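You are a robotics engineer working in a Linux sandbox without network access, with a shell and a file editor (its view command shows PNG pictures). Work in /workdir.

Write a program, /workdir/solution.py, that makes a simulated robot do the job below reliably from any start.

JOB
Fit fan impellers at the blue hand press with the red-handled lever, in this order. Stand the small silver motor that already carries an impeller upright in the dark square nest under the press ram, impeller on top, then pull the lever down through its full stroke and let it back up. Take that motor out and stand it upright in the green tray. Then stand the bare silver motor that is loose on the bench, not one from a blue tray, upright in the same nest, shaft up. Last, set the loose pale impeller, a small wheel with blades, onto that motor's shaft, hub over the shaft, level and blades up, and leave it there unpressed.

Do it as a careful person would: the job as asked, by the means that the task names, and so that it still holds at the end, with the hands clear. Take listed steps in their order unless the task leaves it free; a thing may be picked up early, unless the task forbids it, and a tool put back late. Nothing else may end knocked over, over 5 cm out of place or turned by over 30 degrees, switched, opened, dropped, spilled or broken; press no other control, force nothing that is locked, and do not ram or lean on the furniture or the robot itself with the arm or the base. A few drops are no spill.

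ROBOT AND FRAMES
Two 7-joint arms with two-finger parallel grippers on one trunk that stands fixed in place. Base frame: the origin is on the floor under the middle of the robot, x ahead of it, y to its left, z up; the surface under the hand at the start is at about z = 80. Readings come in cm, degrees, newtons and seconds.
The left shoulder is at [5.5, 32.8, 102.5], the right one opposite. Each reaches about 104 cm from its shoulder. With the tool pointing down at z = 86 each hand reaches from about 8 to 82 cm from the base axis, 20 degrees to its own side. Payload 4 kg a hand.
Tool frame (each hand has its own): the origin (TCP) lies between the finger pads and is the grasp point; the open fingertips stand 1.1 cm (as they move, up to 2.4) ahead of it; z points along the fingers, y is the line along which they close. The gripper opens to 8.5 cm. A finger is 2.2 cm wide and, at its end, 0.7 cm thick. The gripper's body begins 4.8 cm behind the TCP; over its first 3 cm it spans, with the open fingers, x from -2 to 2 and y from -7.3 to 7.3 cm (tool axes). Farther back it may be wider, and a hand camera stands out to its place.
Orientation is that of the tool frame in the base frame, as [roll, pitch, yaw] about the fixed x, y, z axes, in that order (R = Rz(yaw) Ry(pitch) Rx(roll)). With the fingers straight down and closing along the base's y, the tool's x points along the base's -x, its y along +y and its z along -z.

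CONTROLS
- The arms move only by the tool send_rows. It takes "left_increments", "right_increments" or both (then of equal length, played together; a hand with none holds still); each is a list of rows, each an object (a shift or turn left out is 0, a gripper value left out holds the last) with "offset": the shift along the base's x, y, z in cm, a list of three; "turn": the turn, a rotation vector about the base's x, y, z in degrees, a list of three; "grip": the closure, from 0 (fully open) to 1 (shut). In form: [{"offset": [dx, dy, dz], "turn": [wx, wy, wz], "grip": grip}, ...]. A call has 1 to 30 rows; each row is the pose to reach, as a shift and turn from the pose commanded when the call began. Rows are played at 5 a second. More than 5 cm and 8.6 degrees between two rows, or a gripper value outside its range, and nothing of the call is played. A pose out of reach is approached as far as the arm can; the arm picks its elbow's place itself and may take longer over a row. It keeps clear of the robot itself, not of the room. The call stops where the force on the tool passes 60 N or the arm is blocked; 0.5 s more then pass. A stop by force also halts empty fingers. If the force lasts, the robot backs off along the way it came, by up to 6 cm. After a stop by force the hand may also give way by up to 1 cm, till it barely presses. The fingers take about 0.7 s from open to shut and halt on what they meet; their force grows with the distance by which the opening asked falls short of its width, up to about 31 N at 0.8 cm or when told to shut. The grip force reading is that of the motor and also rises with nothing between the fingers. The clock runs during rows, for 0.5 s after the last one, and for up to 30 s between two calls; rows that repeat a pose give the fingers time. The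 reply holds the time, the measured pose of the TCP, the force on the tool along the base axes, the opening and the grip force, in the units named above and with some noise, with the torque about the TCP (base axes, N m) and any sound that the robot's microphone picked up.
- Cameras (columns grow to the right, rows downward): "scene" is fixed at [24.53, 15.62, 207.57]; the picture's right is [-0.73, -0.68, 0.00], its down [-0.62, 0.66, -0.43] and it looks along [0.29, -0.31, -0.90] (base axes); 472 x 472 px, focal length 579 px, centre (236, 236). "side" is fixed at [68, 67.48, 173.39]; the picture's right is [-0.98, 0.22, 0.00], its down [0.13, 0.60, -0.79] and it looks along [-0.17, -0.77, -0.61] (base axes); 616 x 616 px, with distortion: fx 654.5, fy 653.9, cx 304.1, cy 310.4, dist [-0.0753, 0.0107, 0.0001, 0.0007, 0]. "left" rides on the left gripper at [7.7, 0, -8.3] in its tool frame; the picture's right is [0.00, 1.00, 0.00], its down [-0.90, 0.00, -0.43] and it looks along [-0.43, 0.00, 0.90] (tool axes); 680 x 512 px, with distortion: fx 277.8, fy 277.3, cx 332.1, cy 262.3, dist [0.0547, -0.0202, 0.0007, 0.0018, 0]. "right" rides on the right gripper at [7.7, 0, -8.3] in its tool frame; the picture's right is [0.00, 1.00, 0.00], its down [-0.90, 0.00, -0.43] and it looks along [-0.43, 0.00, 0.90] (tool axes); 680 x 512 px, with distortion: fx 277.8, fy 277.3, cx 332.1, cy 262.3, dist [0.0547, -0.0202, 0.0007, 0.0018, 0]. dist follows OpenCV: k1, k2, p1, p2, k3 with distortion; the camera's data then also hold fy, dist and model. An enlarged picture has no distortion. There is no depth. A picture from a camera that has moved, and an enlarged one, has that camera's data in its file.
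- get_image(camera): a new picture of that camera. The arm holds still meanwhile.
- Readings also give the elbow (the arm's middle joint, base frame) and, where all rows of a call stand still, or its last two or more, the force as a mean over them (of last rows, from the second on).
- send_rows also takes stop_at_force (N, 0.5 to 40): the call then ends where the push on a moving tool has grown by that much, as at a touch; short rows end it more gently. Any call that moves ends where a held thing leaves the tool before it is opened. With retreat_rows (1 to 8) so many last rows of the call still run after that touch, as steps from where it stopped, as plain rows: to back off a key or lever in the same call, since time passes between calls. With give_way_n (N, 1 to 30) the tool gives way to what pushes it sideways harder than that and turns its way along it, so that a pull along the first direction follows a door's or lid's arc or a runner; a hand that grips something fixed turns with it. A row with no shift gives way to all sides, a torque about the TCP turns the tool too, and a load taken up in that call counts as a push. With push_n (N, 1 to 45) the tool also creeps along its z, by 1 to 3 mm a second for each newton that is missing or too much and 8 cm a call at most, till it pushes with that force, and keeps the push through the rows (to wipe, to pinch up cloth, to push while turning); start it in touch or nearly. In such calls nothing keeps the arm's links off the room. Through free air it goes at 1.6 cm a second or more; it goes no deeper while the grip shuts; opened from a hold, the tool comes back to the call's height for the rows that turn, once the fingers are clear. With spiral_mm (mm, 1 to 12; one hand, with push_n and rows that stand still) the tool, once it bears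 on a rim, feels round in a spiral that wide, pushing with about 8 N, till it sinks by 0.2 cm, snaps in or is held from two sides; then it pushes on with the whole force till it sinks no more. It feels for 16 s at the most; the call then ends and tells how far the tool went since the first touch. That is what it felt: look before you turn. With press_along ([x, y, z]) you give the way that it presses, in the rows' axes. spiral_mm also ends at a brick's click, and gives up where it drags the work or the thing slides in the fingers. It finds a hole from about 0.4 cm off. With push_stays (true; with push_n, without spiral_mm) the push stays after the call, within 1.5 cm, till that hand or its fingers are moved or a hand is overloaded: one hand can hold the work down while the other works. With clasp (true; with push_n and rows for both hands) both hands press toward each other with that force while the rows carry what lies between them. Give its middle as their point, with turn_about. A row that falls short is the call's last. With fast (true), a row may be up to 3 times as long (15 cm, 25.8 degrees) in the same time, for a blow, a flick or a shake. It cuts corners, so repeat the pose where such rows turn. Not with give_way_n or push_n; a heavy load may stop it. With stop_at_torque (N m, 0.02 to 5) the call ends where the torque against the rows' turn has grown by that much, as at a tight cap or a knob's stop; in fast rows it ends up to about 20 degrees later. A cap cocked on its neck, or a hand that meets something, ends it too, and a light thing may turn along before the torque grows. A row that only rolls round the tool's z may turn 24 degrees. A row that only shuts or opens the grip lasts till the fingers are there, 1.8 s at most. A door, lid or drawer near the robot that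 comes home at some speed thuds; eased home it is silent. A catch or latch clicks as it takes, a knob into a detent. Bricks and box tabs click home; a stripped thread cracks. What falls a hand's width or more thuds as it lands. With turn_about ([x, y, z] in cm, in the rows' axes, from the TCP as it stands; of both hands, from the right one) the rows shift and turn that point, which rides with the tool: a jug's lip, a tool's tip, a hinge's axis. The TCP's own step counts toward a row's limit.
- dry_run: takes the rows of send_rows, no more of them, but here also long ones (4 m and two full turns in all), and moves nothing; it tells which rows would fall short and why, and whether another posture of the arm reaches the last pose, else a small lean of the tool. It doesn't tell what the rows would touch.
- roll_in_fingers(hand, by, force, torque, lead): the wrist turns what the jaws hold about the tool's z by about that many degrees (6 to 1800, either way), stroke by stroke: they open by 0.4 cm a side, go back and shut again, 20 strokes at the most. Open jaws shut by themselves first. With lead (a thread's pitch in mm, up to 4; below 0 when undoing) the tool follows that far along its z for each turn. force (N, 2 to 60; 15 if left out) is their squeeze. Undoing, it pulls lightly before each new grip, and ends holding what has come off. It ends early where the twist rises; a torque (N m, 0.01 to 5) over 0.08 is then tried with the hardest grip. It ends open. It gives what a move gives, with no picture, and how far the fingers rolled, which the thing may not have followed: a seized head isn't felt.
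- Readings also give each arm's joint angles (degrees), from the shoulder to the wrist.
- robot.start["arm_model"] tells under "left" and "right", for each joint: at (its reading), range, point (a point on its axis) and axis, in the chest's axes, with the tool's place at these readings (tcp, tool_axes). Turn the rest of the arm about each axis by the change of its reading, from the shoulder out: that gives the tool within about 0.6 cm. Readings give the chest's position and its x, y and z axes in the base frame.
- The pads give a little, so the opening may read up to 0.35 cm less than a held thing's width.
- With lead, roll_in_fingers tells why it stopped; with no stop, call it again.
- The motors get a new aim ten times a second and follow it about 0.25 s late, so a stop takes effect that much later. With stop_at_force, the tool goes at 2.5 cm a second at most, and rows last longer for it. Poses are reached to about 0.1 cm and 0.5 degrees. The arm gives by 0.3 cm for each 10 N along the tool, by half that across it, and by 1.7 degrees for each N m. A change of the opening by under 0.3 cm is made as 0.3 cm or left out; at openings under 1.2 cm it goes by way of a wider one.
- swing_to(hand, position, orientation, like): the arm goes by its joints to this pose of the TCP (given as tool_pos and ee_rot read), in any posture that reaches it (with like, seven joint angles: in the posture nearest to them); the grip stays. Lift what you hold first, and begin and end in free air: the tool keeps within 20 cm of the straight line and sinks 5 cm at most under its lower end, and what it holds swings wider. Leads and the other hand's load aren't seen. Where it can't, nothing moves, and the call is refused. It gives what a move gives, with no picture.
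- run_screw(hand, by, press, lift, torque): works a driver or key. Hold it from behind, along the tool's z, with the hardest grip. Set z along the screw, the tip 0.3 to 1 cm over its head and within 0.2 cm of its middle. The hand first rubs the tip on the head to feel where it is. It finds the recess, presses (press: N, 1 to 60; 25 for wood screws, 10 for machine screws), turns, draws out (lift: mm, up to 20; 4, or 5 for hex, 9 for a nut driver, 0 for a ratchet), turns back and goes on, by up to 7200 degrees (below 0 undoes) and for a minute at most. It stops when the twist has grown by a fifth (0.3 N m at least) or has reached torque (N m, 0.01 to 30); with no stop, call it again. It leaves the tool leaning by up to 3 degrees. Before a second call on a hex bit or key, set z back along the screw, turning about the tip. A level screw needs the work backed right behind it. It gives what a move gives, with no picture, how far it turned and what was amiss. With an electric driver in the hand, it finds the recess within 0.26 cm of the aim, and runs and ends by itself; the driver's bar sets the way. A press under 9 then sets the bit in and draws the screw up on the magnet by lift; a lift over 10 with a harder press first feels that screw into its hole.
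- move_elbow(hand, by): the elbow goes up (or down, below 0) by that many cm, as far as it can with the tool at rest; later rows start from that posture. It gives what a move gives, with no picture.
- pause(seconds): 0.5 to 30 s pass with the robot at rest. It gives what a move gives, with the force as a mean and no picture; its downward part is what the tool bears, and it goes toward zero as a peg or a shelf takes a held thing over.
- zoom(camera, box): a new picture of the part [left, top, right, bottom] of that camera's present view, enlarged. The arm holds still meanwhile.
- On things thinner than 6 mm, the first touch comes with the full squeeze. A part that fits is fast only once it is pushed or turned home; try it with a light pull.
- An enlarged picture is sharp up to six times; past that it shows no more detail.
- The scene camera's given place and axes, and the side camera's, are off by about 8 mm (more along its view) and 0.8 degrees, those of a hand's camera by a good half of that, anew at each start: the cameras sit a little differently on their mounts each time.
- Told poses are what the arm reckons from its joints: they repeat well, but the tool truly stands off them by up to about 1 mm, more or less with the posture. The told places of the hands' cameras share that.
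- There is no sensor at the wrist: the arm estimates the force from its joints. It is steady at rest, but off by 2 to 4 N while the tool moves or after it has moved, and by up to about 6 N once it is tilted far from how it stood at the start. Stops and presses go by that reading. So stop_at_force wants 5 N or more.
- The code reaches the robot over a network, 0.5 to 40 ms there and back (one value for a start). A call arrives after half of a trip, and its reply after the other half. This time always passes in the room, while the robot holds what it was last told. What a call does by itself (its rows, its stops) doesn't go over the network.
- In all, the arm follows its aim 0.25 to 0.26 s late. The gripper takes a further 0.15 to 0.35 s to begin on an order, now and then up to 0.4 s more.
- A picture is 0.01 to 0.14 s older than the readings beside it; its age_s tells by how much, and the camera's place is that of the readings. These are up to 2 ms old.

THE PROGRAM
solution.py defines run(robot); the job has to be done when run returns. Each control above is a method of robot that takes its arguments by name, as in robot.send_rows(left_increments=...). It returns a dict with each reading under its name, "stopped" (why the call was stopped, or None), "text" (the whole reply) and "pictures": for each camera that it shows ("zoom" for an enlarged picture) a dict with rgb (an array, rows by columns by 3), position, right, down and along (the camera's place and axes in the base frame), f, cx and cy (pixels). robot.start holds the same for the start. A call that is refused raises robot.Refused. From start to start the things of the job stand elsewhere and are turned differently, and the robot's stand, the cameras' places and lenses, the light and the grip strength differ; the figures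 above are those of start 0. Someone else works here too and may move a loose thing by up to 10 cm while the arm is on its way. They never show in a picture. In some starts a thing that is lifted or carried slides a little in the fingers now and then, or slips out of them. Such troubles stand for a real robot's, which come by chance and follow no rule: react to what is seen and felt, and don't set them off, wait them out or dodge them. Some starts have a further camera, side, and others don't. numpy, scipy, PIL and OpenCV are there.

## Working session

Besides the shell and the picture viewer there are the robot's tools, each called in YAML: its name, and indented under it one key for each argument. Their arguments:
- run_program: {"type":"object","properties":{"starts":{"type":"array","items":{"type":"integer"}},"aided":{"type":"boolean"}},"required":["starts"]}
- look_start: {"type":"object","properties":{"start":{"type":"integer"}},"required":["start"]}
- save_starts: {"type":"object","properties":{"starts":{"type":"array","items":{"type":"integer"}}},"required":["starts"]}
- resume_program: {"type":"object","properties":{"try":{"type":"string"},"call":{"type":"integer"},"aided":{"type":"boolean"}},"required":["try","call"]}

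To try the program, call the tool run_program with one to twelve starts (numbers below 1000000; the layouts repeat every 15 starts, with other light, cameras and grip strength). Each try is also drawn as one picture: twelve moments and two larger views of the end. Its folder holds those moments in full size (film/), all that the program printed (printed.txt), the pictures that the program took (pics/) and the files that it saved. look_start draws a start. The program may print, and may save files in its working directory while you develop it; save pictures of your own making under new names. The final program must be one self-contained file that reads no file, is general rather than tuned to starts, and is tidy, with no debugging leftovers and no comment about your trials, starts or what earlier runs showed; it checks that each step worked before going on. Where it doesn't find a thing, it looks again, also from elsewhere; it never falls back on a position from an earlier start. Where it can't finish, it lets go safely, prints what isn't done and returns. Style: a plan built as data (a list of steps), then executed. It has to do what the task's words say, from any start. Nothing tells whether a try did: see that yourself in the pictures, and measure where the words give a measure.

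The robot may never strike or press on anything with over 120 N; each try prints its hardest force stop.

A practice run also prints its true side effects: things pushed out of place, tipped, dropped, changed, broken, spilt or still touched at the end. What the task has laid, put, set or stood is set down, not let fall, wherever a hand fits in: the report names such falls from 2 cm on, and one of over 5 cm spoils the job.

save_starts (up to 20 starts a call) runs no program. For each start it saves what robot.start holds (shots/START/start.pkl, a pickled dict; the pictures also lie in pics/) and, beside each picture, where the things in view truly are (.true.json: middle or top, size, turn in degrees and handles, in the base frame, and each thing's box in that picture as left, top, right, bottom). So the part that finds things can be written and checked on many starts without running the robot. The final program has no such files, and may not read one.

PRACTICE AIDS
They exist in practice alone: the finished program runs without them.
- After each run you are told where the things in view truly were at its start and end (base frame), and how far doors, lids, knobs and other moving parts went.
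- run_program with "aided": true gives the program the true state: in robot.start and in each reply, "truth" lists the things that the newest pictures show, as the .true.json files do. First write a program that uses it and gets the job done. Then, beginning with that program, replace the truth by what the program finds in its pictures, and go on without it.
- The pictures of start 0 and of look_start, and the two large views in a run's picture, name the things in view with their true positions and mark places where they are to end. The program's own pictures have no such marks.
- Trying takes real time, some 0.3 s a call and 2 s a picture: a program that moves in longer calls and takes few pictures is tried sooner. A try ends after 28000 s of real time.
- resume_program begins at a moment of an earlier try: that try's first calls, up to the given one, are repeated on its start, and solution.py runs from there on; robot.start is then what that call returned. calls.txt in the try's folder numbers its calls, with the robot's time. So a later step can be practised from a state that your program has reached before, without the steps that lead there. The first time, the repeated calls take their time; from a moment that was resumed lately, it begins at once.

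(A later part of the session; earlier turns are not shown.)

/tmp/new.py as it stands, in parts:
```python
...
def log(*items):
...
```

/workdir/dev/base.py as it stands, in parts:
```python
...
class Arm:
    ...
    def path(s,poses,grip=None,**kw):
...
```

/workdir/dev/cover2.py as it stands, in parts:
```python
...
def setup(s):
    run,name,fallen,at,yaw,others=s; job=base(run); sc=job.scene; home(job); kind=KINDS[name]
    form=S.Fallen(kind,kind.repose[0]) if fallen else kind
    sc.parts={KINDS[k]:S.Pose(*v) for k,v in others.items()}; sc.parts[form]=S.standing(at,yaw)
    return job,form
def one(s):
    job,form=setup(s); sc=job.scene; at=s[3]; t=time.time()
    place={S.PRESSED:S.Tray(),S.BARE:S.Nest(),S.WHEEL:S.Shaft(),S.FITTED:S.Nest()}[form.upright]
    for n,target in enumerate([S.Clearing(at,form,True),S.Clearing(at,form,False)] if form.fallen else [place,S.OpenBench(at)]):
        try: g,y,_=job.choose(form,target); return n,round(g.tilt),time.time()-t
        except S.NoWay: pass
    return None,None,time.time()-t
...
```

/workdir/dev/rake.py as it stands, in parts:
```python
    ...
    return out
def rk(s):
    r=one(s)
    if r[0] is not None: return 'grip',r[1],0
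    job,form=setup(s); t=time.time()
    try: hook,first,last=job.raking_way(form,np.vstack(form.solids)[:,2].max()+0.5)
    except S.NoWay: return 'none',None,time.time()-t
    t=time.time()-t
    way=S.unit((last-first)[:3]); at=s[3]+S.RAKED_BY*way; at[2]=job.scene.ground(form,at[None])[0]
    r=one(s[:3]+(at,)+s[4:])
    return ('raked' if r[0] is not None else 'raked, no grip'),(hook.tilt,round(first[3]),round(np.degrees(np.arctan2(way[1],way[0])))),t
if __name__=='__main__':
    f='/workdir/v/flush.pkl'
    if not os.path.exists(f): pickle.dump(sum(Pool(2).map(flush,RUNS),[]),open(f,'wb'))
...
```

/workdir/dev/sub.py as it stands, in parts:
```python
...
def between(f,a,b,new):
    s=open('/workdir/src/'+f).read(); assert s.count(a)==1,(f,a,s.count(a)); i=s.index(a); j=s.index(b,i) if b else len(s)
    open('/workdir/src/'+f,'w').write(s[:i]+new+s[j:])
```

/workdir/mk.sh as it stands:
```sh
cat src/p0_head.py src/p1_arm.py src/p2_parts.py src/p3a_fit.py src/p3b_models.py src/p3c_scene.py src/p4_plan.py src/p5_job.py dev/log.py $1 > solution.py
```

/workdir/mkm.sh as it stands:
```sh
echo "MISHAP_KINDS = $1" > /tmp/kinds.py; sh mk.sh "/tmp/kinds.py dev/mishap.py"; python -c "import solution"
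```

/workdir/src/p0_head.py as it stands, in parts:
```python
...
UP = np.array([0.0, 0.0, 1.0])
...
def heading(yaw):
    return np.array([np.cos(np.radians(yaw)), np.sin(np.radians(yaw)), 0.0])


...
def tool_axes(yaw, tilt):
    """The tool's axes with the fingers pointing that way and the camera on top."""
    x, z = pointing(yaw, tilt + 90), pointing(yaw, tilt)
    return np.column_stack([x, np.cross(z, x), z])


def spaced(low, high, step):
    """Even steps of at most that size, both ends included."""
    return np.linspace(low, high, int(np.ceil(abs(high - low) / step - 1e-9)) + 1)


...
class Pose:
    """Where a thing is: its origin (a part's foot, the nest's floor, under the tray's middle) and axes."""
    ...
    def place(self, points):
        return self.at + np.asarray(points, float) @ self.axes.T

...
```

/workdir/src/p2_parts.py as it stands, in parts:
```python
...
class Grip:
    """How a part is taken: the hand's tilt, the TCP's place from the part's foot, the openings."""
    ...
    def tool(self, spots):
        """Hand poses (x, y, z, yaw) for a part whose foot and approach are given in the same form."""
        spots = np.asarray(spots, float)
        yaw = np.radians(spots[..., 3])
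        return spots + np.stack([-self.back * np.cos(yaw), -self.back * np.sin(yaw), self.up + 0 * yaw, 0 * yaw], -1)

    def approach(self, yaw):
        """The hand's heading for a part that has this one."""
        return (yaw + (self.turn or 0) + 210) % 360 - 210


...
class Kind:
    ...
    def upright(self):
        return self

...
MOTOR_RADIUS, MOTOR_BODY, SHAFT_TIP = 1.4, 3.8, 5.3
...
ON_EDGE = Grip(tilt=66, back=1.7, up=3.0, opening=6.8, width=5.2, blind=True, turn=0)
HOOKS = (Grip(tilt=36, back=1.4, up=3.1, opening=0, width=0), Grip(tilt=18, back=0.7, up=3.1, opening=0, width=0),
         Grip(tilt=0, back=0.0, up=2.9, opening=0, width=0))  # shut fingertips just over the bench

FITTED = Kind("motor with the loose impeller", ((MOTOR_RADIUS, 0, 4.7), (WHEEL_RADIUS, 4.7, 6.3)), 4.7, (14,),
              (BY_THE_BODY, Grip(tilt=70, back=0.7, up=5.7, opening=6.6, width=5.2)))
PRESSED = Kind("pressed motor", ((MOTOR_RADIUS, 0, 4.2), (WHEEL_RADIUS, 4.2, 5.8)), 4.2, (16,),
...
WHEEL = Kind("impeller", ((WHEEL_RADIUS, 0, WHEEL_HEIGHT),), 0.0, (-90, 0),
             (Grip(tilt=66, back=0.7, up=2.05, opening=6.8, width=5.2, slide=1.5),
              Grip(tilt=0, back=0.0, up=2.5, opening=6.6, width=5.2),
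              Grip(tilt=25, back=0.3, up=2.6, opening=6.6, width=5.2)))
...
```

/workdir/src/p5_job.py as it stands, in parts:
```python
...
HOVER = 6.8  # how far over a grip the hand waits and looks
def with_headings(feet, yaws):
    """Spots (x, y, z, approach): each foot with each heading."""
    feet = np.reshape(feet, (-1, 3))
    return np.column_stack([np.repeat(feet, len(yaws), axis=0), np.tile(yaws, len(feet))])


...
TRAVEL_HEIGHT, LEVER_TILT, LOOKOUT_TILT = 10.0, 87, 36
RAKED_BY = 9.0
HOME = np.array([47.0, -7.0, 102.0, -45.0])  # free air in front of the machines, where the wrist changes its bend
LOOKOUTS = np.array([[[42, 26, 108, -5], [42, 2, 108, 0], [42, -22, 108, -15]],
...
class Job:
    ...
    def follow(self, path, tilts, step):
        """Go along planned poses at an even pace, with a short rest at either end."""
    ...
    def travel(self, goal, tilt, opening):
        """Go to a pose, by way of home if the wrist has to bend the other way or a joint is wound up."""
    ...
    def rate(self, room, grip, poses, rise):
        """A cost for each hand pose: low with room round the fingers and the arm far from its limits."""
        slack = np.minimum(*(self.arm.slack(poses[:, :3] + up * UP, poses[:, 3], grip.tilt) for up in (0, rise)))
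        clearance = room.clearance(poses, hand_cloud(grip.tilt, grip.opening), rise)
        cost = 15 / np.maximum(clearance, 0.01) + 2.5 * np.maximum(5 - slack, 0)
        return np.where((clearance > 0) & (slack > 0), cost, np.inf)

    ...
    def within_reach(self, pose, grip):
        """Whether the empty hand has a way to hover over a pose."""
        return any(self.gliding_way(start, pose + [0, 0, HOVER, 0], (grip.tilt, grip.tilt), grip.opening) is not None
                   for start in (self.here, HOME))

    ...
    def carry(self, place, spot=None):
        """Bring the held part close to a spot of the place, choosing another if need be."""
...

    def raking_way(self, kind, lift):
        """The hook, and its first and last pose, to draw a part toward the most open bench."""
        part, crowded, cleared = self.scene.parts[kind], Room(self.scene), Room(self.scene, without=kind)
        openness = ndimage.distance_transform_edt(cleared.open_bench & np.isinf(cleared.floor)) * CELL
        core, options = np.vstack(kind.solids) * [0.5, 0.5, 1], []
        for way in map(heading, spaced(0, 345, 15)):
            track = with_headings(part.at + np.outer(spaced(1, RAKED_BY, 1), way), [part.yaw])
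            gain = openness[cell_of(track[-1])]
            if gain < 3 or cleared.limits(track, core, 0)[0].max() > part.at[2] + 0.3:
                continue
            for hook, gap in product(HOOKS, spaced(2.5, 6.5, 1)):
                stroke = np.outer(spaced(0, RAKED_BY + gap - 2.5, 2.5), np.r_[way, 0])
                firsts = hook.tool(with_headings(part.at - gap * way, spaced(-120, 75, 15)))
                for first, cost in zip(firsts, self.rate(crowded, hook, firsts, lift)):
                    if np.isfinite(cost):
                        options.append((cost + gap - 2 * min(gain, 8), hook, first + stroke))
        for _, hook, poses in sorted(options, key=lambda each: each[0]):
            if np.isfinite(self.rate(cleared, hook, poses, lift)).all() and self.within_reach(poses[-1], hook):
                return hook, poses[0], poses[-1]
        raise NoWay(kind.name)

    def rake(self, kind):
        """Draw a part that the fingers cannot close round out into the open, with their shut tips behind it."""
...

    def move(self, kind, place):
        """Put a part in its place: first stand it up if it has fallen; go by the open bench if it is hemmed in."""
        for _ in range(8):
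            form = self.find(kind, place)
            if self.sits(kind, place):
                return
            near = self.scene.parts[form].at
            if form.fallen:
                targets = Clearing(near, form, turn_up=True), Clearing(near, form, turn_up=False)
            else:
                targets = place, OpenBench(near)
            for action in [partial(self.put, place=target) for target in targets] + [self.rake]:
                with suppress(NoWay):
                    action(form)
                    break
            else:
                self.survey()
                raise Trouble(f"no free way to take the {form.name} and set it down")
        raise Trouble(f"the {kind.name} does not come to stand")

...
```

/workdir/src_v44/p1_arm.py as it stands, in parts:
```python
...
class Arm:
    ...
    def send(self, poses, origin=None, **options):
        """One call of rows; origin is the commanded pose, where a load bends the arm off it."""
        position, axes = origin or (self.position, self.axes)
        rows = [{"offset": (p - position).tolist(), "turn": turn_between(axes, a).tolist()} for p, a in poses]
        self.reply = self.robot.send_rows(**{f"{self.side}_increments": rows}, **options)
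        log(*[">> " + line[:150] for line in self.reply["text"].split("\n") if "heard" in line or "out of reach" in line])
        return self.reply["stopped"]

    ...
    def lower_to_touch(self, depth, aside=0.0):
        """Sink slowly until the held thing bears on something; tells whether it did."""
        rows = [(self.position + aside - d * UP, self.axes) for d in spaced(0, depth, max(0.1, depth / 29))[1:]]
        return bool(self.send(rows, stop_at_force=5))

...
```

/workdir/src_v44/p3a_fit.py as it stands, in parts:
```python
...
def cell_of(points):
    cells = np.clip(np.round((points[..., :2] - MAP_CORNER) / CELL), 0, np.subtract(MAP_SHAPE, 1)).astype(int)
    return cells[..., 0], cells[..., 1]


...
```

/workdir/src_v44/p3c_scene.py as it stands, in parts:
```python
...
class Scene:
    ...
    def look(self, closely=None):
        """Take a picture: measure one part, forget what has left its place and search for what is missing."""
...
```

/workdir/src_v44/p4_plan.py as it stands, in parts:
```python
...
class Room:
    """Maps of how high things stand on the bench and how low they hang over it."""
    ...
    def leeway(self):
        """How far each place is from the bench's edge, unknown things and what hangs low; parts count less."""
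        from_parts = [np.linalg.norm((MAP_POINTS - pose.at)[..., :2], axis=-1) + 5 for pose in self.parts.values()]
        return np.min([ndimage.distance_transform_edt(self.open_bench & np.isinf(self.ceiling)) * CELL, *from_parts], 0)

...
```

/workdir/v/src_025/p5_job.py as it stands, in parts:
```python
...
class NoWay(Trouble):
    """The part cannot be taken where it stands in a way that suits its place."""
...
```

```bash
cd /workdir && cat > /tmp/ed.py <<'EOF'
import sys; sys.path.insert(0,'dev'); from sub import *
between('p2_parts.py','HOOKS = (','\nFITTED = Kind','''ASTRIDE = (Grip(tilt=70, back=1.85, up=1.85, opening=1.5, width=1.5),  # from where the fingertips bear on a top
           Grip(tilt=36, back=0.5, up=2.6, opening=1.5, width=1.5))
''')
sub('p5_job.py',('RAKED_BY = 9.0\n','DRAGGED_BY = 4.5\n'),('[self.rake]','[self.drag]'))
between('p5_job.py','    def raking_way(','    def move(self','''    def dragging_way(self, kind):
        """The grip and the poses with which the hand can draw a fallen motor lengthwise toward the open."""
        part, room = self.scene.parts[kind], Room(self.scene)
        shift = max(DRAGGED_BY * heading(part.yaw), -DRAGGED_BY * heading(part.yaw),
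                    key=lambda each: room.leeway[cell_of(part.at + each)])
        ground = self.scene.ground(kind, part.at + np.outer([0, 1.3], shift))
        if kind.fallen and kind.upright is not WHEEL and np.ptp(ground) < 0.1:
            top = part.carry(kind.rest).place([-MOTOR_RADIUS, 0, MOTOR_BODY / 2]) + 0.8 * UP
            for grip, skew, end in product(ASTRIDE, (0, 15, -15, 30, -30, 45, -45), (0, 180)):
                tops = top + np.outer([0, 0.5, 1], shift)
                poses = grip.tool(with_headings(tops, [grip.approach(part.yaw + skew + end)]))
                if np.isfinite(self.rate(room, grip, poses, HOVER - 2)).all() and self.within_reach(poses[0], grip):
                    return grip, poses[0], shift
        raise NoWay(kind.name)

    def drag(self, kind):
        """Draw a fallen motor that the fingers cannot close round out of its corner, with their tips on its back."""
        before = self.scene.parts[kind]
        grip, first, _ = self.dragging_way(kind)
        self.travel(first + [0, 0, HOVER - 2, 0], grip.tilt, grip.opening)
        self.scene.look(closely=kind)
        if kind in self.scene.parts and np.linalg.norm(self.scene.parts[kind].at - before.at) < 0.6:
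            grip, first, shift = self.dragging_way(kind)
            axes = tool_axes(first[3], grip.tilt)
            self.arm.follow([(first[:3] + height * UP, axes) for height in (HOVER - 2, 0)], 1.0)
            log("DRAG", grip.tilt, first, shift)
            if self.arm.lower_to_touch(1.6):
                log("touched", self.here)
                self.arm.send([(self.arm.position + part * shift, axes) for part in np.clip(spaced(-0.2, 1, 0.05), 0, 1)],
                              push_n=10, press_along=[0, 0, -1])
            log("dragged", self.here, self.arm.reply["text"][:600])
            self.arm.shift((HOVER - 1) * UP, 0.6)
            self.failed.clear()
            self.scene.parts[kind] = Pose(before.at + shift, before.axes)
            self.scene.look(closely=kind)

''')
EOF
python /tmp/ed.py && sh mk.sh && sed -n 28,36p src/p2_parts.py >/dev/null && grep -n -A3 "^ASTRIDE" src/p2_parts.py && python - <<'EOF'
import numpy as np
tip=np.sqrt(32.5-(0.75-0.6)**2)-3.28
for t in (70,36):
    a,d=np.sin(np.radians(t)),np.cos(np.radians(t)); print(t,tip*a-1.1*d,tip*d+1.1*a)
EOF
python - <<'EOF'
import re
s=open('/workdir/dev/rake.py').read()
a=s.index('def rk(s):'); b=s.index("if __name__")
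s=s[:a]+'''def rk(s):
    hist=[]; t=time.time()
    for n in range(4):
        r=one(s)
        if r[0] is not None: return ('grip' if not n else 'dragged'),hist,time.time()-t
        job,form=setup(s)
        try: grip,first,shift=job.dragging_way(form)
        except S.NoWay: return 'none',hist,time.time()-t
        hist.append((grip.tilt,round(first[3]),round(np.degrees(np.arctan2(shift[1],shift[0])))))
        s=s[:3]+(s[3]+shift,)+s[4:]
    return 'endless',hist,time.time()-t
'''+s[b:]
open('/workdir/dev/rake.py','w').write(s)
EOF
time python dev/rake.py
```

```text
124:ASTRIDE = (Grip(tilt=70, back=1.85, up=1.85, opening=1.5, width=1.5),  # from where the fingertips bear on a top
125-           Grip(tilt=36, back=0.5, up=2.6, opening=1.5, width=1.5))
126-
127-FITTED = Kind("motor with the loose impeller", ((MOTOR_RADIUS, 0, 4.7), (WHEEL_RADIUS, 4.7, 6.3)), 4.7, (14,),
70 1.8968035208047955 1.8609755715477825
36 0.5318770533599274 2.6034977385325737
Counter({'grip': 148, 'none': 32, 'dragged': 24, 'endless': 2}) max t 3.161895990371704
124 pressed True [  5.6 -22.9  -3.8] 171 ('none', []) 0.9
125 pressed True [  0.6 -11.   -3.8] -7 ('none', []) 0.8
125 bare mo True [-4.9 -9.5 -3.8] 156 ('dragged', [(70, -24, 156)]) 0.9
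126 pressed True [  1.5 -11.1  -3.8] -179 ('none', []) 0.8
127 pressed True [ -1.6 -23.1  -3.8] 27 ('none', []) 0.9
127 bare mo True [ -1.3 -11.1  -3.8] 90 ('dragged', [(70, -45, -90)]) 0.9
128 motor w True [ 2.6 11.  -3.8] 27 ('none', []) 0.6
128 bare mo True [  2.8 -23.   -3.8] 159 ('dragged', [(70, -21, 159)]) 1.3
129 bare mo True [-8.2 -2.6 -3.8] 103 ('dragged', [(70, -77, 103)]) 0.9
129 bare mo True [ 3.6 11.1 -3.8] 83 ('dragged', [(70, -67, 83)]) 0.8
130 motor w True [  3.  -10.7  -3.8] -2 ('none', []) 0.5
130 bare mo True [  3.8 -10.2  -3.8] -167 ('dragged', [(70, 13, -167), (70, 13, -167)]) 1.3
130 bare mo True [  4.5 -23.5  -3.8] 17 ('none', []) 0.4
130 bare mo True [  3.3 -10.   -3.8] 174 ('none', [(70, -6, -6), (70, 9, -6)]) 1.8
131 motor w True [  3.5 -10.8  -3.8] -12 ('none', []) 0.5
131 pressed True [  2.7 -22.8  -3.8] 27 ('none', []) 0.8
131 bare mo True [  1.2 -23.8  -3.8] 170 ('none', []) 0.4
131 bare mo True [ -5.  -26.6  -3.8] 86 ('none', []) 0.4
131 bare mo True [  3.  -10.3  -3.8] 11 ('dragged', [(70, 11, -169), (70, 11, -169)]) 1.3
132 bare mo True [ 5.5 10.  -3.8] 169 ('dragged', [(70, -11, 169)]) 0.9
133 bare mo True [ -0.2 -11.   -3.8] -34 ('dragged', [(70, -34, -34)]) 1.5
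134 motor w True [ -0.9 -10.9  -3.8] -26 ('none', []) 0.5
134 motor w True [  2.3 -10.7  -3.8] -177 ('none', []) 0.5
134 pressed True [ -1.2 -10.4  -3.8] -169 ('none', []) 0.8
134 bare mo True [ -5.9 -28.4  -3.8] 69 ('endless', [(70, -81, -111), (70, -81, -111), (70, -81, -111), (70, -81, -111)]) 2.0
134 bare mo True [-3.4 10.3 -3.8] -168 ('dragged', [(70, 12, 12), (70, 12, 12)]) 1.3
134 bare mo True [ -5.4 -27.2  -3.8] -93 ('dragged', [(70, -63, 87)]) 1.3
134 bare mo True [-8.7  2.3 -3.8] -107 ('dragged', [(70, 58, -107)]) 0.8
137 motor w True [  2.8 -23.2  -3.8] 11 ('none', []) 0.5
137 motor w True [ -6.7 -29.   -3.8] -119 ('none', []) 0.5
137 bare mo True [  2.8 -10.5  -3.8] -17 ('dragged', [(70, -2, -17), (70, -2, -17)]) 1.4
138 motor w True [ -1.8 -10.4  -3.8] -11 ('none', []) 0.5
138 bare mo True [ -0.3 -10.4  -3.8] 169 ('dragged', [(70, -11, 169), (70, -11, 169)]) 1.3
124 pressed True [ -1.4 -11.2  -3.8] -55 ('none', []) 0.8
125 bare mo True [ 1.9 -3.9 -0.8] -130 ('none', []) 0.3
126 bare mo True [ -1.6 -11.1  -3.8] -139 ('dragged', [(70, 41, -139)]) 0.7
127 motor w True [  1.6 -14.8  -3.8] -98 ('none', []) 0.5
127 pressed True [  3.8 -11.9  -3.8] -10 ('none', []) 0.8
127 bare mo True [ 0.9 -4.8 -0.8] -166 ('dragged', [(70, 14, -166)]) 0.8
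127 bare mo True [ 2.  -4.8 -0.8] 26 ('dragged', [(70, 26, -154)]) 0.7
128 bare mo True [ 0.8 -4.5 -0.8] -179 ('dragged', [(70, 1, -179)]) 0.8
128 bare mo True [ 2.2 -4.1 -0.8] 25 ('dragged', [(70, 25, -155)]) 0.8
130 bare mo True [  4.9 -11.6  -3.8] 179 ('endless', [(70, -1, -1), (70, 14, -1), (70, 14, -1), (70, 14, 179)]) 1.7
130 bare mo True [  2.8 -10.5  -3.8] -3 ('dragged', [(70, -3, 177), (70, -3, 177)]) 1.3
130 bare mo True [ 0.7 -5.6 -0.8] 155 ('dragged', [(70, -10, 155)]) 1.4
133 bare mo True [ 1.8 -1.1  0.5] -83 ('none', []) 1.0
135 bare mo True [  2.8 -11.3  -3.8] 159 ('dragged', [(70, -21, -21)]) 1.4
136 bare mo True [  2.9 -11.4  -3.8] -9 ('dragged', [(70, -9, -9)]) 0.9
136 bare mo True [ 0.6 -4.  -0.8] 2 ('dragged', [(70, 2, -178)]) 0.8
137 motor w True [  2.7 -12.1  -3.8] 108 ('none', []) 0.5
137 pressed True [  2.9 -11.4  -3.8] -173 ('none', []) 0.7
137 pressed True [  4.1 -12.8  -3.8] 115 ('none', []) 0.8
138 bare mo True [  2.9 -12.3  -3.8] -82 ('none', []) 0.4
127 pressed True [ 2.3 -3.6 -0.8] 28 ('none', []) 0.7
131 impelle False [1.  0.3 0.5] 112 ('none', []) 0.1
136 pressed False [ 2.  -5.2 -0.8] -61 ('none', []) 0.1
136 pressed True [  2.6 -12.2  -3.8] -64 ('none', []) 0.7
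138 impelle False [1.1 0.1 0.5] -124 ('none', []) 0.1
real	1m16.357s
user	2m18.984s
sys	0m11.305s
```

```bash
cd /workdir && cat > /tmp/ed.py <<'EOF'
import sys; sys.path.insert(0,'dev'); from sub import *
between('p2_parts.py','ASTRIDE = (','\nFITTED = Kind','''ASTRIDE = (Grip(tilt=70, back=1.9, up=1.85, opening=1.5, width=1.5),  # from where the fingertips bear on a part
           Grip(tilt=36, back=0.5, up=2.6, opening=1.5, width=1.5))
''')
between('p5_job.py','    def dragging_way(','    def drag(self','''    def dragging_way(self, kind):
        """The grip, the first pose and the shift with which the hand can draw a fallen motor lengthwise."""
        part, room, (radius, bottom, top) = self.scene.parts[kind], Room(self.scene), kind.upright.bulk[-1]
        shift = np.copysign(DRAGGED_BY, heading(part.yaw) @ (HOME[:3] - part.at)) * heading(part.yaw)
        ground = self.scene.ground(kind, part.at + np.outer([0, 1.2], shift))
        if kind.fallen and kind.upright is not WHEEL and np.ptp(ground) < 0.1:
            crest = part.carry(kind.rest).place([-radius, 0, (bottom + top) / 2])
            track = crest + 0.8 * UP + np.outer([0, 0.5, 1], shift)
            for skew, grip, end in product((0, 15, -15, 30, -30, 45, -45), ASTRIDE, (0, 180)):
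                poses = grip.tool(with_headings(track, [grip.approach(part.yaw + skew + end)]))
                if np.isfinite(self.rate(room, grip, poses, HOVER - 2)).all() and self.within_reach(poses[0], grip):
                    return grip, poses[0], shift
        raise NoWay(kind.name)

''')
EOF
python /tmp/ed.py && sh mk.sh && time python dev/rake.py
```

```text
Counter({'grip': 148, 'dragged': 39, 'none': 18, 'endless': 1}) max t 2.8716959953308105
124 pressed True [  5.6 -22.9  -3.8] 171 ('dragged', [(70, -24, 171)]) 2.0
125 pressed True [  0.6 -11.   -3.8] -7 ('dragged', [(70, -7, 173)]) 1.6
125 bare mo True [-4.9 -9.5 -3.8] 156 ('dragged', [(70, -24, 156)]) 0.7
126 pressed True [  1.5 -11.1  -3.8] -179 ('dragged', [(70, 1, -179)]) 1.5
127 pressed True [ -1.6 -23.1  -3.8] 27 ('dragged', [(70, -3, -153)]) 1.8
127 bare mo True [ -1.3 -11.1  -3.8] 90 ('dragged', [(70, -45, -90)]) 0.7
128 motor w True [ 2.6 11.  -3.8] 27 ('dragged', [(70, 27, -153), (70, 27, -153)]) 1.8
128 bare mo True [  2.8 -23.   -3.8] 159 ('dragged', [(70, -21, 159)]) 1.0
129 bare mo True [-8.2 -2.6 -3.8] 103 ('dragged', [(70, -77, -77)]) 0.7
129 bare mo True [ 3.6 11.1 -3.8] 83 ('none', []) 0.3
130 motor w True [  3.  -10.7  -3.8] -2 ('dragged', [(70, -2, 178), (70, -2, 178)]) 1.4
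130 bare mo True [  3.8 -10.2  -3.8] -167 ('dragged', [(70, 13, -167), (70, 13, -167)]) 1.1
130 bare mo True [  4.5 -23.5  -3.8] 17 ('none', []) 0.3
130 bare mo True [  3.3 -10.   -3.8] 174 ('dragged', [(70, -6, 174), (70, -6, 174)]) 1.3
131 motor w True [  3.5 -10.8  -3.8] -12 ('dragged', [(70, -12, 168), (70, -12, 168)]) 1.7
131 pressed True [  2.7 -22.8  -3.8] 27 ('none', []) 0.7
131 bare mo True [  1.2 -23.8  -3.8] 170 ('dragged', [(70, -55, 170)]) 1.3
131 bare mo True [ -5.  -26.6  -3.8] 86 ('none', []) 0.3
131 bare mo True [  3.  -10.3  -3.8] 11 ('dragged', [(70, 11, -169), (70, 11, -169)]) 1.1
132 bare mo True [ 5.5 10.  -3.8] 169 ('dragged', [(70, -11, 169)]) 0.7
133 bare mo True [ -0.2 -11.   -3.8] -34 ('none', []) 0.3
134 motor w True [ -0.9 -10.9  -3.8] -26 ('dragged', [(70, -26, 154)]) 1.2
134 motor w True [  2.3 -10.7  -3.8] -177 ('dragged', [(70, 3, -177), (70, 3, -177)]) 1.3
134 pressed True [ -1.2 -10.4  -3.8] -169 ('dragged', [(70, 11, -169)]) 1.2
134 bare mo True [ -5.9 -28.4  -3.8] 69 ('endless', [(70, -66, -111), (70, -66, 69), (70, -66, -111), (70, -66, 69)]) 1.7
134 bare mo True [-3.4 10.3 -3.8] -168 ('dragged', [(70, 12, -168)]) 0.7
134 bare mo True [ -5.4 -27.2  -3.8] -93 ('dragged', [(70, -78, 87)]) 1.1
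134 bare mo True [-8.7  2.3 -3.8] -107 ('dragged', [(36, 58, -107)]) 0.7
137 motor w True [  2.8 -23.2  -3.8] 11 ('none', []) 0.4
137 motor w True [ -6.7 -29.   -3.8] -119 ('none', []) 0.4
137 bare mo True [  2.8 -10.5  -3.8] -17 ('dragged', [(70, -17, 163), (70, -17, 163)]) 1.2
138 motor w True [ -1.8 -10.4  -3.8] -11 ('dragged', [(70, -11, 169)]) 1.0
138 bare mo True [ -0.3 -10.4  -3.8] 169 ('dragged', [(70, -11, 169), (70, -11, 169)]) 1.1
124 pressed True [ -1.4 -11.2  -3.8] -55 ('none', []) 0.7
125 bare mo True [ 1.9 -3.9 -0.8] -130 ('dragged', [(70, 50, -130)]) 0.8
126 bare mo True [ -1.6 -11.1  -3.8] -139 ('dragged', [(70, 41, -139)]) 0.7
127 motor w True [  1.6 -14.8  -3.8] -98 ('none', []) 0.4
127 pressed True [  3.8 -11.9  -3.8] -10 ('dragged', [(70, -10, 170), (70, -10, 170)]) 2.3
127 bare mo True [ 0.9 -4.8 -0.8] -166 ('dragged', [(70, 14, -166)]) 0.7
127 bare mo True [ 2.  -4.8 -0.8] 26 ('dragged', [(70, 26, -154)]) 0.7
128 bare mo True [ 0.8 -4.5 -0.8] -179 ('dragged', [(70, 1, -179)]) 0.8
128 bare mo True [ 2.2 -4.1 -0.8] 25 ('dragged', [(70, 25, -155)]) 0.7
130 bare mo True [  4.9 -11.6  -3.8] 179 ('dragged', [(70, -1, 179)]) 0.9
130 bare mo True [  2.8 -10.5  -3.8] -3 ('dragged', [(70, -3, 177), (70, -3, 177)]) 1.2
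130 bare mo True [ 0.7 -5.6 -0.8] 155 ('dragged', [(70, -25, 155)]) 1.0
133 bare mo True [ 1.8 -1.1  0.5] -83 ('none', []) 0.9
135 bare mo True [  2.8 -11.3  -3.8] 159 ('none', [(70, -21, 159), (70, -21, 159)]) 1.0
136 bare mo True [  2.9 -11.4  -3.8] -9 ('dragged', [(70, -9, 171), (70, -9, 171)]) 1.2
136 bare mo True [ 0.6 -4.  -0.8] 2 ('dragged', [(70, 2, -178)]) 0.8
137 motor w True [  2.7 -12.1  -3.8] 108 ('none', []) 0.4
137 pressed True [  2.9 -11.4  -3.8] -173 ('dragged', [(70, 7, -173), (70, 7, -173)]) 1.9
137 pressed True [  4.1 -12.8  -3.8] 115 ('none', []) 0.7
138 bare mo True [  2.9 -12.3  -3.8] -82 ('none', []) 0.3
127 pressed True [ 2.3 -3.6 -0.8] 28 ('dragged', [(70, 28, -152)]) 1.3
131 impelle False [1.  0.3 0.5] 112 ('none', []) 0.0
136 pressed False [ 2.  -5.2 -0.8] -61 ('none', []) 0.0
136 pressed True [  2.6 -12.2  -3.8] -64 ('none', []) 0.7
138 impelle False [1.1 0.1 0.5] -124 ('none', []) 0.0
real	1m12.771s
user	2m14.402s
sys	0m9.232s
```

```bash
cd /workdir && cat /tmp/kinds.py; sh mkm.sh '{"edge bare motor": (-2.5, 0.5, -11, -9.8, 1.2)}' ; tail -5 solution.py
```

```text
MISHAP_KINDS = {"edge bare motor": (-3, 0, -11, -9, 1.8), "edge pressed motor": (-4, -1, -12, -9, 1.8)}
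            raise Trouble("practice mishap")
    return _carry2(self, place, spot)


Job.carry = _carry_and_park
```

run_program:
  starts: [167,169,170,171]

```text
start 167: the program ran to its end; ended at 2594 s after 1549 calls; force stops 0; side effects: none; picture: runs/045_start167/film.png
truly, at the start (base frame, cm): motor with loose impeller middle [56.8, 9.9, 82.6], turned 165.0 degrees; arbor press nest top [68.0, 3.0, 83.8], turned -90.0 degrees; arbor press lever middle [74.5, -3.0, 116.3], turned to -0.0 degrees (shut 0.0, open 100.0); passed tray top [50.0, -42.3, 80.4], turned -102.0 degrees; untested small motor middle [64.5, -7.0, 82.6], turned 7.0 degrees; unchecked impeller middle [50.0, -22.0, 80.8], turned -64.0 degrees; motor tester ram middle [70.0, -30.0, 103.9], slid to 0.0 (shut 0.0, open 8.5); passed tray middle [50.0, -42.3, 81.5], turned -102.0 degrees; impeller middle [56.8, 9.9, 85.5], slid to 0.0 (shut 0.0, open 0.5); motor tester power switch middle [67.5, -42.7, 84.8], turned to 0.0 degrees (shut 0.0, open 70.0); arbor press ram middle [68.0, 3.0, 106.5], slid to -0.0 (shut 0.0, open 6.0); motor tester start button middle [68.1, -48.0, 84.5], slid to -0.0 (shut 0.0, open 0.4)
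truly, at the end (base frame, cm): motor with loose impeller middle [52.7, -47.2, 83.0], turned 130.0 degrees; arbor press nest top [68.0, 3.0, 83.8], turned -90.0 degrees; arbor press lever middle [74.5, -3.0, 116.3], turned to -0.0 degrees (shut 0.0, open 100.0); passed tray top [50.0, -42.3, 80.4], turned -102.0 degrees; untested small motor middle [68.2, 3.1, 86.4], turned 34.0 degrees; unchecked impeller middle [68.3, 3.1, 89.9], turned -42.0 degrees; arbor press ram middle [68.0, 3.0, 106.5], slid to 0.0 (shut 0.0, open 6.0); motor tester ram middle [70.0, -30.0, 103.9], slid to 0.0 (shut 0.0, open 8.5); motor bench tools drawer middle [42.0, -23.0, 69.0], slid to 0.0 (shut 0.0, open 35.2); motor reject tray middle [40.0, -68.7, 82.5], turned 0.0 degrees
truly, parts that move: arbor press lever turns from 0 (shut) to 100 (open) degrees: -0 at the start, -0 to 100 on the way, -0 at the end; motor tester ram slides from 0 (shut) to 85 (open) mm: 0 at the start, 0 to 0 on the way, 0 at the end; impeller slides from 0 (shut) to 5 (open) mm: 0 at the start, 0 to 5 on the way, 5 at the end; motor tester power switch turns from 0 (shut) to 70 (open) degrees: 0 at the start, 0 to 0 on the way, 0 at the end; arbor press ram slides from 0 (shut) to 60 (open) mm: -0 at the start, -0 to 60 on the way, 0 at the end; motor tester start button slides from 0 (shut) to 4 (open) mm: -0 at the start, -0 to -0 on the way, -0 at the end; impeller balancer power switch turns from 0 (shut) to 70 (open) degrees: 0 at the start, 0 to 0 on the way, 0 at the end; motor bench tools drawer slides from 0 (shut) to 352 (open) mm: 0 at the start, 0 to 0 on the way, 0 at the end
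Trouble while trying to stand the motor that carries an impeller in the nest: the arm was stopped: stopped in row 8 (left hand): the held thing left the tool; the commanded pose is now the measured one.
Trouble while trying to stand the bare motor in the nest: practice mishap.
Trouble while trying to stand the bare motor in the nest: the bare motor does not come to stand.
Trouble while trying to stand the bare motor in the nest: the arm fell short of its aim.
Trouble while trying to stand the bare motor in the nest: the arm fell short of its aim.
Trouble while trying to stand the bare motor in the nest: the bare motor does not come to stand.
Trouble while trying to stand the bare motor in the nest: the arm fell short of its aim.
Trouble while trying to stand the bare motor in the nest: the bare motor does not come to stand.
Trouble while trying to stand the bare motor in the nest: the arm fell short of its aim.
Trouble while trying to stand the bare motor in the nest: the arm was stopped: stopped in row 18 (left hand): the held thing left the tool; the commanded pose is now the measured one.
The job is done.

start 169: the program ran to its end; ended at 1162 s after 744 calls; force stops 0; side effects: none; picture: runs/045_start169/film.png
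truly, at the start (base frame, cm): motor with loose impeller middle [59.3, 27.4, 82.6], turned 174.0 degrees; arbor press nest top [68.0, 8.0, 83.8], turned -90.0 degrees; arbor press lever middle [74.5, 2.0, 116.3], turned to -0.0 degrees (shut 0.0, open 100.0); passed tray top [35.1, -25.1, 80.4], turned 153.0 degrees; untested small motor middle [43.4, -8.0, 82.6], turned -25.0 degrees; unchecked impeller middle [50.0, -0.7, 80.8], turned 171.0 degrees; passed tray middle [35.1, -25.1, 81.5], turned 153.0 degrees; motor reject tray middle [40.0, -47.8, 82.5], turned 0.0 degrees; motor tester ram middle [70.0, -25.0, 103.9], slid to 0.0 (shut 0.0, open 8.5); impeller middle [59.3, 27.4, 85.5], slid to 0.0 (shut 0.0, open 0.5); arbor press ram middle [68.0, 8.0, 106.5], slid to -0.0 (shut 0.0, open 6.0); motor tester power switch middle [67.5, -37.7, 84.8], turned to 0.0 degrees (shut 0.0, open 70.0); motor tester start button middle [68.1, -43.0, 84.5], slid to -0.0 (shut 0.0, open 0.4)
truly, at the end (base frame, cm): motor with loose impeller middle [41.1, -32.1, 83.0], turned 134.0 degrees; arbor press nest top [68.0, 8.0, 83.8], turned -90.0 degrees; arbor press lever middle [74.5, 2.0, 116.3], turned to -0.0 degrees (shut 0.0, open 100.0); passed tray top [35.1, -25.1, 80.4], turned 153.0 degrees; untested small motor middle [67.9, 8.1, 86.4], turned 121.0 degrees; unchecked impeller middle [67.9, 8.1, 89.9], turned 150.0 degrees; arbor press ram middle [68.0, 8.0, 106.5], slid to 0.0 (shut 0.0, open 6.0); motor tester ram middle [70.0, -25.0, 103.9], slid to 0.0 (shut 0.0, open 8.5); motor bench tools drawer middle [42.0, -18.0, 69.0], slid to 0.0 (shut 0.0, open 35.2); passed tray middle [35.1, -25.1, 81.5], turned 153.0 degrees; to check tray middle [38.0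, -72.8, 81.5], turned -90.0 degrees; motor reject tray middle [40.0, -47.8, 82.5], turned 0.0 degrees; impeller middle [41.1, -32.1, 85.4], slid to 0.5 (shut 0.0, open 0.5)
truly, parts that move: arbor press lever turns from 0 (shut) to 100 (open) degrees: -0 at the start, -0 to 100 on the way, -0 at the end; motor tester ram slides from 0 (shut) to 85 (open) mm: 0 at the start, 0 to 0 on the way, 0 at the end; impeller slides from 0 (shut) to 5 (open) mm: 0 at the start, 0 to 5 on the way, 5 at the end; arbor press ram slides from 0 (shut) to 60 (open) mm: -0 at the start, -0 to 60 on the way, 0 at the end; motor tester power switch turns from 0 (shut) to 70 (open) degrees: 0 at the start, 0 to 0 on the way, 0 at the end; motor tester start button slides from 0 (shut) to 4 (open) mm: -0 at the start, -0 to -0 on the way, -0 at the end; impeller balancer power switch turns from 0 (shut) to 70 (open) degrees: 0 at the start, 0 to 0 on the way, 0 at the end; motor bench tools drawer slides from 0 (shut) to 352 (open) mm: 0 at the start, 0 to 0 on the way, 0 at the end
Trouble while trying to stand the bare motor in the nest: practice mishap.
Trouble while trying to stand the bare motor in the nest: the arm fell short of its aim.
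Trouble while trying to stand the bare motor in the nest: the bare motor does not come to stand.
Trouble while trying to stand the bare motor in the nest: the arm fell short of its aim.
The job is done.

start 170: the program ran to its end; ended at 579 s after 353 calls; force stops 0; side effects: none; picture: runs/045_start170/film.png
truly, at the start (base frame, cm): motor with loose impeller middle [60.0, 19.8, 82.6], turned -91.0 degrees; arbor press nest top [73.0, 13.0, 83.8], turned -90.0 degrees; arbor press lever middle [79.5, 7.0, 116.3], turned to -0.0 degrees (shut 0.0, open 100.0); passed tray top [36.9, -6.4, 80.4], turned 83.0 degrees; untested small motor middle [40.8, 12.5, 82.6], turned 114.0 degrees; unchecked impeller middle [54.9, -0.2, 80.8], turned 118.0 degrees; motor reject tray middle [45.0, -44.3, 82.5], turned 0.0 degrees; impeller middle [60.0, 19.8, 85.5], slid to 0.0 (shut 0.0, open 0.5); motor tester ram middle [75.0, -20.0, 103.9], slid to 0.0 (shut 0.0, open 8.5); arbor press ram middle [73.0, 13.0, 106.5], slid to -0.0 (shut 0.0, open 6.0); passed tray middle [36.9, -6.4, 81.5], turned 83.0 degrees; motor tester power switch middle [72.5, -32.7, 84.8], turned to 0.0 degrees (shut 0.0, open 70.0)
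truly, at the end (base frame, cm): motor with loose impeller middle [34.1, -11.6, 83.0], turned 143.0 degrees; arbor press nest top [73.0, 13.0, 83.8], turned -90.0 degrees; arbor press lever middle [79.5, 7.0, 116.3], turned to -0.0 degrees (shut 0.0, open 100.0); passed tray top [36.9, -6.4, 80.4], turned 83.0 degrees; untested small motor middle [73.1, 13.0, 86.4], turned -166.0 degrees; unchecked impeller middle [72.9, 13.0, 89.9], turned -155.0 degrees; arbor press ram middle [73.0, 13.0, 106.5], slid to 0.0 (shut 0.0, open 6.0); passed tray middle [36.9, -6.4, 81.5], turned 83.0 degrees; impeller middle [34.1, -11.6, 85.4], slid to 0.5 (shut 0.0, open 0.5); motor tester ram middle [75.0, -20.0, 103.9], slid to 0.0 (shut 0.0, open 8.5); motor bench tools drawer middle [47.0, -13.0, 69.0], slid to 0.0 (shut 0.0, open 35.2); to check tray middle [43.0, -69.3, 81.5], turned -90.0 degrees
truly, parts that move: arbor press lever turns from 0 (shut) to 100 (open) degrees: -0 at the start, -0 to 100 on the way, -0 at the end; impeller slides from 0 (shut) to 5 (open) mm: 0 at the start, 0 to 5 on the way, 5 at the end; motor tester ram slides from 0 (shut) to 85 (open) mm: 0 at the start, 0 to 0 on the way, 0 at the end; arbor press ram slides from 0 (shut) to 60 (open) mm: -0 at the start, -0 to 60 on the way, 0 at the end; motor tester power switch turns from 0 (shut) to 70 (open) degrees: 0 at the start, 0 to 0 on the way, 0 at the end; impeller balancer power switch turns from 0 (shut) to 70 (open) degrees: 0 at the start, 0 to 0 on the way, 0 at the end; motor bench tools drawer slides from 0 (shut) to 352 (open) mm: 0 at the start, 0 to 0 on the way, 0 at the end; motor tester start button slides from 0 (shut) to 4 (open) mm: -0 at the start, -0 to -0 on the way,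 -0 at the end
Trouble while trying to stand the bare motor in the nest: practice mishap.
Trouble while trying to stand the bare motor in the nest: the arm fell short of its aim.
Trouble while trying to stand the bare motor in the nest: the arm fell short of its aim.
Trouble while trying to stand the bare motor in the nest: the arm was stopped: stopped in row 13 (left hand): the held thing left the tool; the commanded pose is now the measured one.
The job is done.

start 171: the program ran to its end; ended at 398 s after 239 calls; force stops 0; side effects: none; picture: runs/045_start171/film.png
truly, at the start (base frame, cm): motor with loose impeller middle [55.2, 13.2, 82.6], turned -124.0 degrees; arbor press nest top [68.0, 8.0, 83.8], turned -90.0 degrees; arbor press lever middle [74.5, 2.0, 116.3], turned to -0.0 degrees (shut 0.0, open 100.0); passed tray top [43.4, -40.5, 80.4], turned -118.0 degrees; untested small motor middle [45.5, -2.4, 82.6], turned 126.0 degrees; unchecked impeller middle [44.8, -15.0, 80.8], turned -134.0 degrees; passed tray middle [43.4, -40.5, 81.5], turned -118.0 degrees; motor tester ram middle [70.0, -25.0, 103.9], slid to 0.0 (shut 0.0, open 8.5); impeller middle [55.2, 13.2, 85.5], slid to 0.0 (shut 0.0, open 0.5); arbor press ram middle [68.0, 8.0, 106.5], slid to -0.0 (shut 0.0, open 6.0); motor tester power switch middle [67.5, -37.7, 84.8], turned to 0.0 degrees (shut 0.0, open 70.0); motor tester start button middle [68.1, -43.0, 84.5], slid to -0.0 (shut 0.0, open 0.4); motor reject tray middle [40.0, -64.3, 82.5], turned 0.0 degrees
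truly, at the end (base frame, cm): motor with loose impeller middle [41.4, -49.0, 83.0], turned 161.0 degrees; arbor press nest top [68.0, 8.0, 83.8], turned -90.0 degrees; arbor press lever middle [74.5, 2.0, 116.3], turned to -0.0 degrees (shut 0.0, open 100.0); passed tray top [43.4, -40.5, 80.4], turned -118.0 degrees; untested small motor middle [67.9, 8.0, 86.4], turned -35.0 degrees; unchecked impeller middle [67.9, 8.0, 89.9], turned -96.0 degrees; arbor press ram middle [68.0, 8.0, 106.5], slid to 0.0 (shut 0.0, open 6.0); motor tester ram middle [70.0, -25.0, 103.9], slid to 0.0 (shut 0.0, open 8.5); motor bench tools drawer middle [42.0, -18.0, 69.0], slid to 0.0 (shut 0.0, open 35.2); motor reject tray middle [40.0, -64.3, 82.5], turned 0.0 degrees; impeller middle [41.4, -49.0, 85.4], slid to 0.5 (shut 0.0, open 0.5)
truly, parts that move: arbor press lever turns from 0 (shut) to 100 (open) degrees: -0 at the start, -0 to 100 on the way, -0 at the end; motor tester ram slides from 0 (shut) to 85 (open) mm: 0 at the start, 0 to 0 on the way, 0 at the end; impeller slides from 0 (shut) to 5 (open) mm: 0 at the start, 0 to 5 on the way, 5 at the end; arbor press ram slides from 0 (shut) to 60 (open) mm: -0 at the start, -0 to 60 on the way, 0 at the end; motor tester power switch turns from 0 (shut) to 70 (open) degrees: 0 at the start, 0 to 0 on the way, 0 at the end; motor tester start button slides from 0 (shut) to 4 (open) mm: -0 at the start, -0 to -0 on the way, -0 at the end; impeller balancer power switch turns from 0 (shut) to 70 (open) degrees: 0 at the start, 0 to 0 on the way, 0 at the end; motor bench tools drawer slides from 0 (shut) to 352 (open) mm: 0 at the start, 0 to 0 on the way, 0 at the end
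Trouble while trying to stand the bare motor in the nest: practice mishap.
The job is done.
```

```bash
cd /workdir && for s in 169 170; do echo == $s; grep -v "candidate\|no fit" runs/045_start$s/log.txt | grep -A400 MISHAP | grep "MISHAP\|TROUBLE\|TAKEN\|snapped fallen\|STOP\|DRAG\|touched\|dragged\|>>" | cut -c1-260 | head -50; done
```

```text
== 169
177 MISHAP edge bare motor [-0.74 -10.45 2.75]
177 TROUBLE Trouble('practice mishap') [66.18 -2.35 86.06 1.66] 70.00 5.37 ['move:1715', '_put_and_knock:1986', 'put:1649', '_carry_and_park:2086', '_carry_and_spill:2056']
182    snapped fallen bare motor [67.85 -2.28 80.07]
195    snapped fallen bare motor [67.88 -2.31 80.07]
198 DRAG 70 [66.00 -2.02 85.52 -8.65] [-4.45 0.68 -0.00]
201 dragged [66.03 -1.91 84.29 -8.77] time: 201.4
240    snapped fallen bare motor [68.21 -2.58 79.36]
280    snapped fallen bare motor [67.80 -2.14 80.07]
291    snapped fallen bare motor [67.82 -2.13 80.07]
294 DRAG 70 [65.95 -1.85 85.52 -8.54] [-4.45 0.67 -0.00]
298 touched [65.94 -1.83 84.27 -8.38]
303 dragged [62.02 -1.37 84.30 -9.23] time: 303.3
306 TROUBLE FellShort('the arm fell short of its aim') [61.52 -1.18 89.22 -9.04] 69.70 1.52 ['move:1715', 'drag:1697', 'shift:258', '_arm_follow_and_lose:2024', 'follow:255']
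342    snapped fallen bare motor [66.20 -2.32 79.47]
382    snapped fallen bare motor [65.90 -2.03 80.07]
394    snapped fallen bare motor [65.90 -2.01 80.07]
397 DRAG 70 [64.02 -1.75 85.52 -7.74] [-4.46 0.61 -0.00]
400 dragged [64.06 -1.77 84.25 -7.82] time: 400.4
442    snapped fallen bare motor [66.21 -2.31 79.47]
484    snapped fallen bare motor [65.90 -2.01 80.07]
499    snapped fallen bare motor [65.89 -1.98 80.07]
501 DRAG 70 [64.01 -1.72 85.52 -7.87] [-4.46 0.62 -0.00]
505 dragged [64.04 -1.72 84.25 -7.69] time: 505.1
547    snapped fallen bare motor [66.17 -2.32 79.43]
586    snapped fallen bare motor [65.85 -1.97 80.07]
598    snapped fallen bare motor [65.87 -1.93 80.07]
600 DRAG 70 [63.99 -1.66 85.52 -7.93] [-4.46 0.62 -0.00]
604 dragged [64.02 -1.68 84.25 -8.10] time: 603.8
642    snapped fallen bare motor [66.16 -2.32 79.46]
683    snapped fallen bare motor [65.87 -1.95 80.07]
694    snapped fallen bare motor [65.91 -1.95 80.07]
697 DRAG 70 [64.03 -1.69 85.52 -8.00] [-4.46 0.63 -0.00]
701 touched [63.94 -1.69 84.28 -8.17]
706 dragged [59.58 -1.08 83.68 -8.27] time: 706.2
718 TROUBLE Trouble('the bare motor does not come to stand') [59.49 -1.06 89.22 -8.16] 70.00 1.52 ['move:1720']
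727    snapped fallen bare motor [65.77 -2.05 79.53]
742    snapped fallen bare motor [65.38 -2.07 80.07]
755    snapped fallen bare motor [65.39 -2.01 80.07]
758 DRAG 70 [63.50 -1.75 85.52 -7.76] [-4.46 0.61 -0.00]
761 touched [63.55 -1.77 84.26 -7.80]
768 dragged [58.99 -1.17 83.61 -7.57] time: 767.5
782    snapped fallen bare motor [65.33 -1.92 80.07]
794    snapped fallen bare motor [65.32 -1.92 80.07]
796 DRAG 70 [63.43 -1.73 85.52 -5.66] [-4.48 0.44 -0.00]
800 dragged [63.43 -1.79 84.24 -5.70] time: 799.6
841    snapped fallen bare motor [65.60 -2.30 79.46]
879    snapped fallen bare motor [65.30 -1.92 80.07]
891    snapped fallen bare motor [65.26 -1.93 80.07]
893 DRAG 70 [63.37 -1.73 85.52 -6.10] [-4.47 0.48 -0.00]
897 touched [63.41 -1.74 84.27 -6.39]
== 170
179 MISHAP edge bare motor [-1.41 -10.32 2.75]
179 TROUBLE Trouble('practice mishap') [70.52 2.67 86.22 4.15] 70.10 5.42 ['move:1715', '_put_and_knock:1986', 'put:1649', '_carry_and_park:2086', '_carry_and_spill:2056']
190    snapped fallen bare motor [73.75 2.48 79.75]
203    snapped fallen bare motor [73.53 2.47 80.15]
206 DRAG 70 [71.63 2.59 85.60 -3.55] [-4.49 0.28 -0.00]
209 touched [71.70 2.57 84.36 -3.91]
215 dragged [67.52 2.74 84.19 -3.28] time: 214.8
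217 TROUBLE FellShort('the arm fell short of its aim') [67.19 2.85 89.23 -3.41] 70.00 1.43 ['move:1715', 'drag:1697', 'shift:258', '_arm_follow_and_lose:2024', 'follow:255']
250    snapped fallen bare motor [69.56 2.41 79.44]
289    snapped fallen bare motor [68.96 2.70 80.15]
301    snapped fallen bare motor [68.94 2.67 80.15]
304 DRAG 70 [67.05 2.88 85.60 -6.36] [-4.47 0.50 -0.00]
308 touched [67.08 2.91 84.24 -6.32]
313 dragged [62.93 3.31 84.18 -6.30] time: 313.2
316 TROUBLE FellShort('the arm fell short of its aim') [62.60 3.40 89.25 -6.35] 69.90 1.52 ['move:1715', 'drag:1697', 'shift:258', '_arm_follow_and_lose:2024', 'follow:255']
350    snapped fallen bare motor [64.84 3.04 79.66]
385    snapped fallen bare motor [64.68 3.21 80.15]
395 TAKEN fallen bare motor 0 2.28 5.33
415    snapped fallen bare motor [58.87 18.03 80.15]
436    snapped fallen bare motor [58.93 18.11 80.15]
444 TAKEN fallen bare motor -26 2.85 2.67
497 TAKEN bare motor 70 2.75 2.67
500 STOP stopped in row 13 (left hand): the held thing left the tool; the commanded pose is now the measured one 1 [60.86 13.92 86.18] 0.28
500 TROUBLE Trouble('the arm was stopped: stopped in row 13 (left hand): the held thing left the tool; the commanded pose is now the measured one') [60.86 13.92 86.18 14.46] 70.20 0.28 ['move:1715', '_put_and_knock:1986', 'put:1649', '_carry_and_park:2086', '_
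516 TAKEN bare motor 70 2.75 2.76
550 TAKEN impeller 66 2.05 5.15
```

```bash
cd /workdir && grep -A12 "dragged" runs/045_start169/log.txt | head -40 | cut -c1-300
```

```text
201 dragged [66.03 -1.91 84.29 -8.77] time: 201.4
left_tool_pos: [66.03, -1.91, 84.29]
left_ee_rot: [179.4, -70.5, -8.2]
left_force: [-0.1, 2.5, 6.1]
left_ft_torque: [-0.12, 0.13, 0.0]
left_grip_width: 1.47
left_gripper_force: 0.8
left_joint angles: [43.0, 57.7, -1.6, 107.5, -39.5, -59.4, 10.9]
left_elbow: [32.4, 9.21, 125.0]
right_tool_pos: [16.23, -62.63, 112.93]
right_ee_rot: [-180.0, 0.2, 110.0]
right_force: [-1.2, -1.4, 1.5]
right_ft_torque: [0.21, -0.18, -0.1]
--
303 dragged [62.02 -1.37 84.30 -9.23] time: 303.3
left_tool_pos: [62.02, -1.37, 84.3]
left_ee_rot: [-179.5, -71.1, -9.7]
left_force: [7.7, -1.0, 11.4]
left_ft_torque: [-0.01, -0.04, -0.27]
left_grip_width: 1.52
left_gripper_force: 0.1
left_joint angles: [54.0, 57.2, 9.1, 114.2, -40.5, -59.4, 0.1]
left_elbow: [27.31, 4.71, 125.19]
right_tool_pos: [16.24, -62.63, 112.92]
right_ee_rot: [-180.0, 0.2, 110.0]
right_force: [-0.5, -1.5, 0.0]
right_ft_torque: [0.25, -0.08, -0.1]
--
400 dragged [64.06 -1.77 84.25 -7.82] time: 400.4
left_tool_pos: [64.06, -1.77, 84.25]
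left_ee_rot: [-179.7, -70.3, -8.1]
left_force: [-1.1, 0.9, 6.5]
left_ft_torque: [-0.16, 0.22, 0.02]
left_grip_width: 1.56
left_gripper_force: 0.4
left_joint angles: [50.8, 57.2, 6.4, 110.0, -42.3, -57.0, 5.1]
left_elbow: [28.81, 5.9, 125.19]
right_tool_pos: [16.23, -62.63, 112.93]
right_ee_rot: [-180.0, 0.2, 110.0]
right_force: [-2.6, -1.5, 1.2]
```

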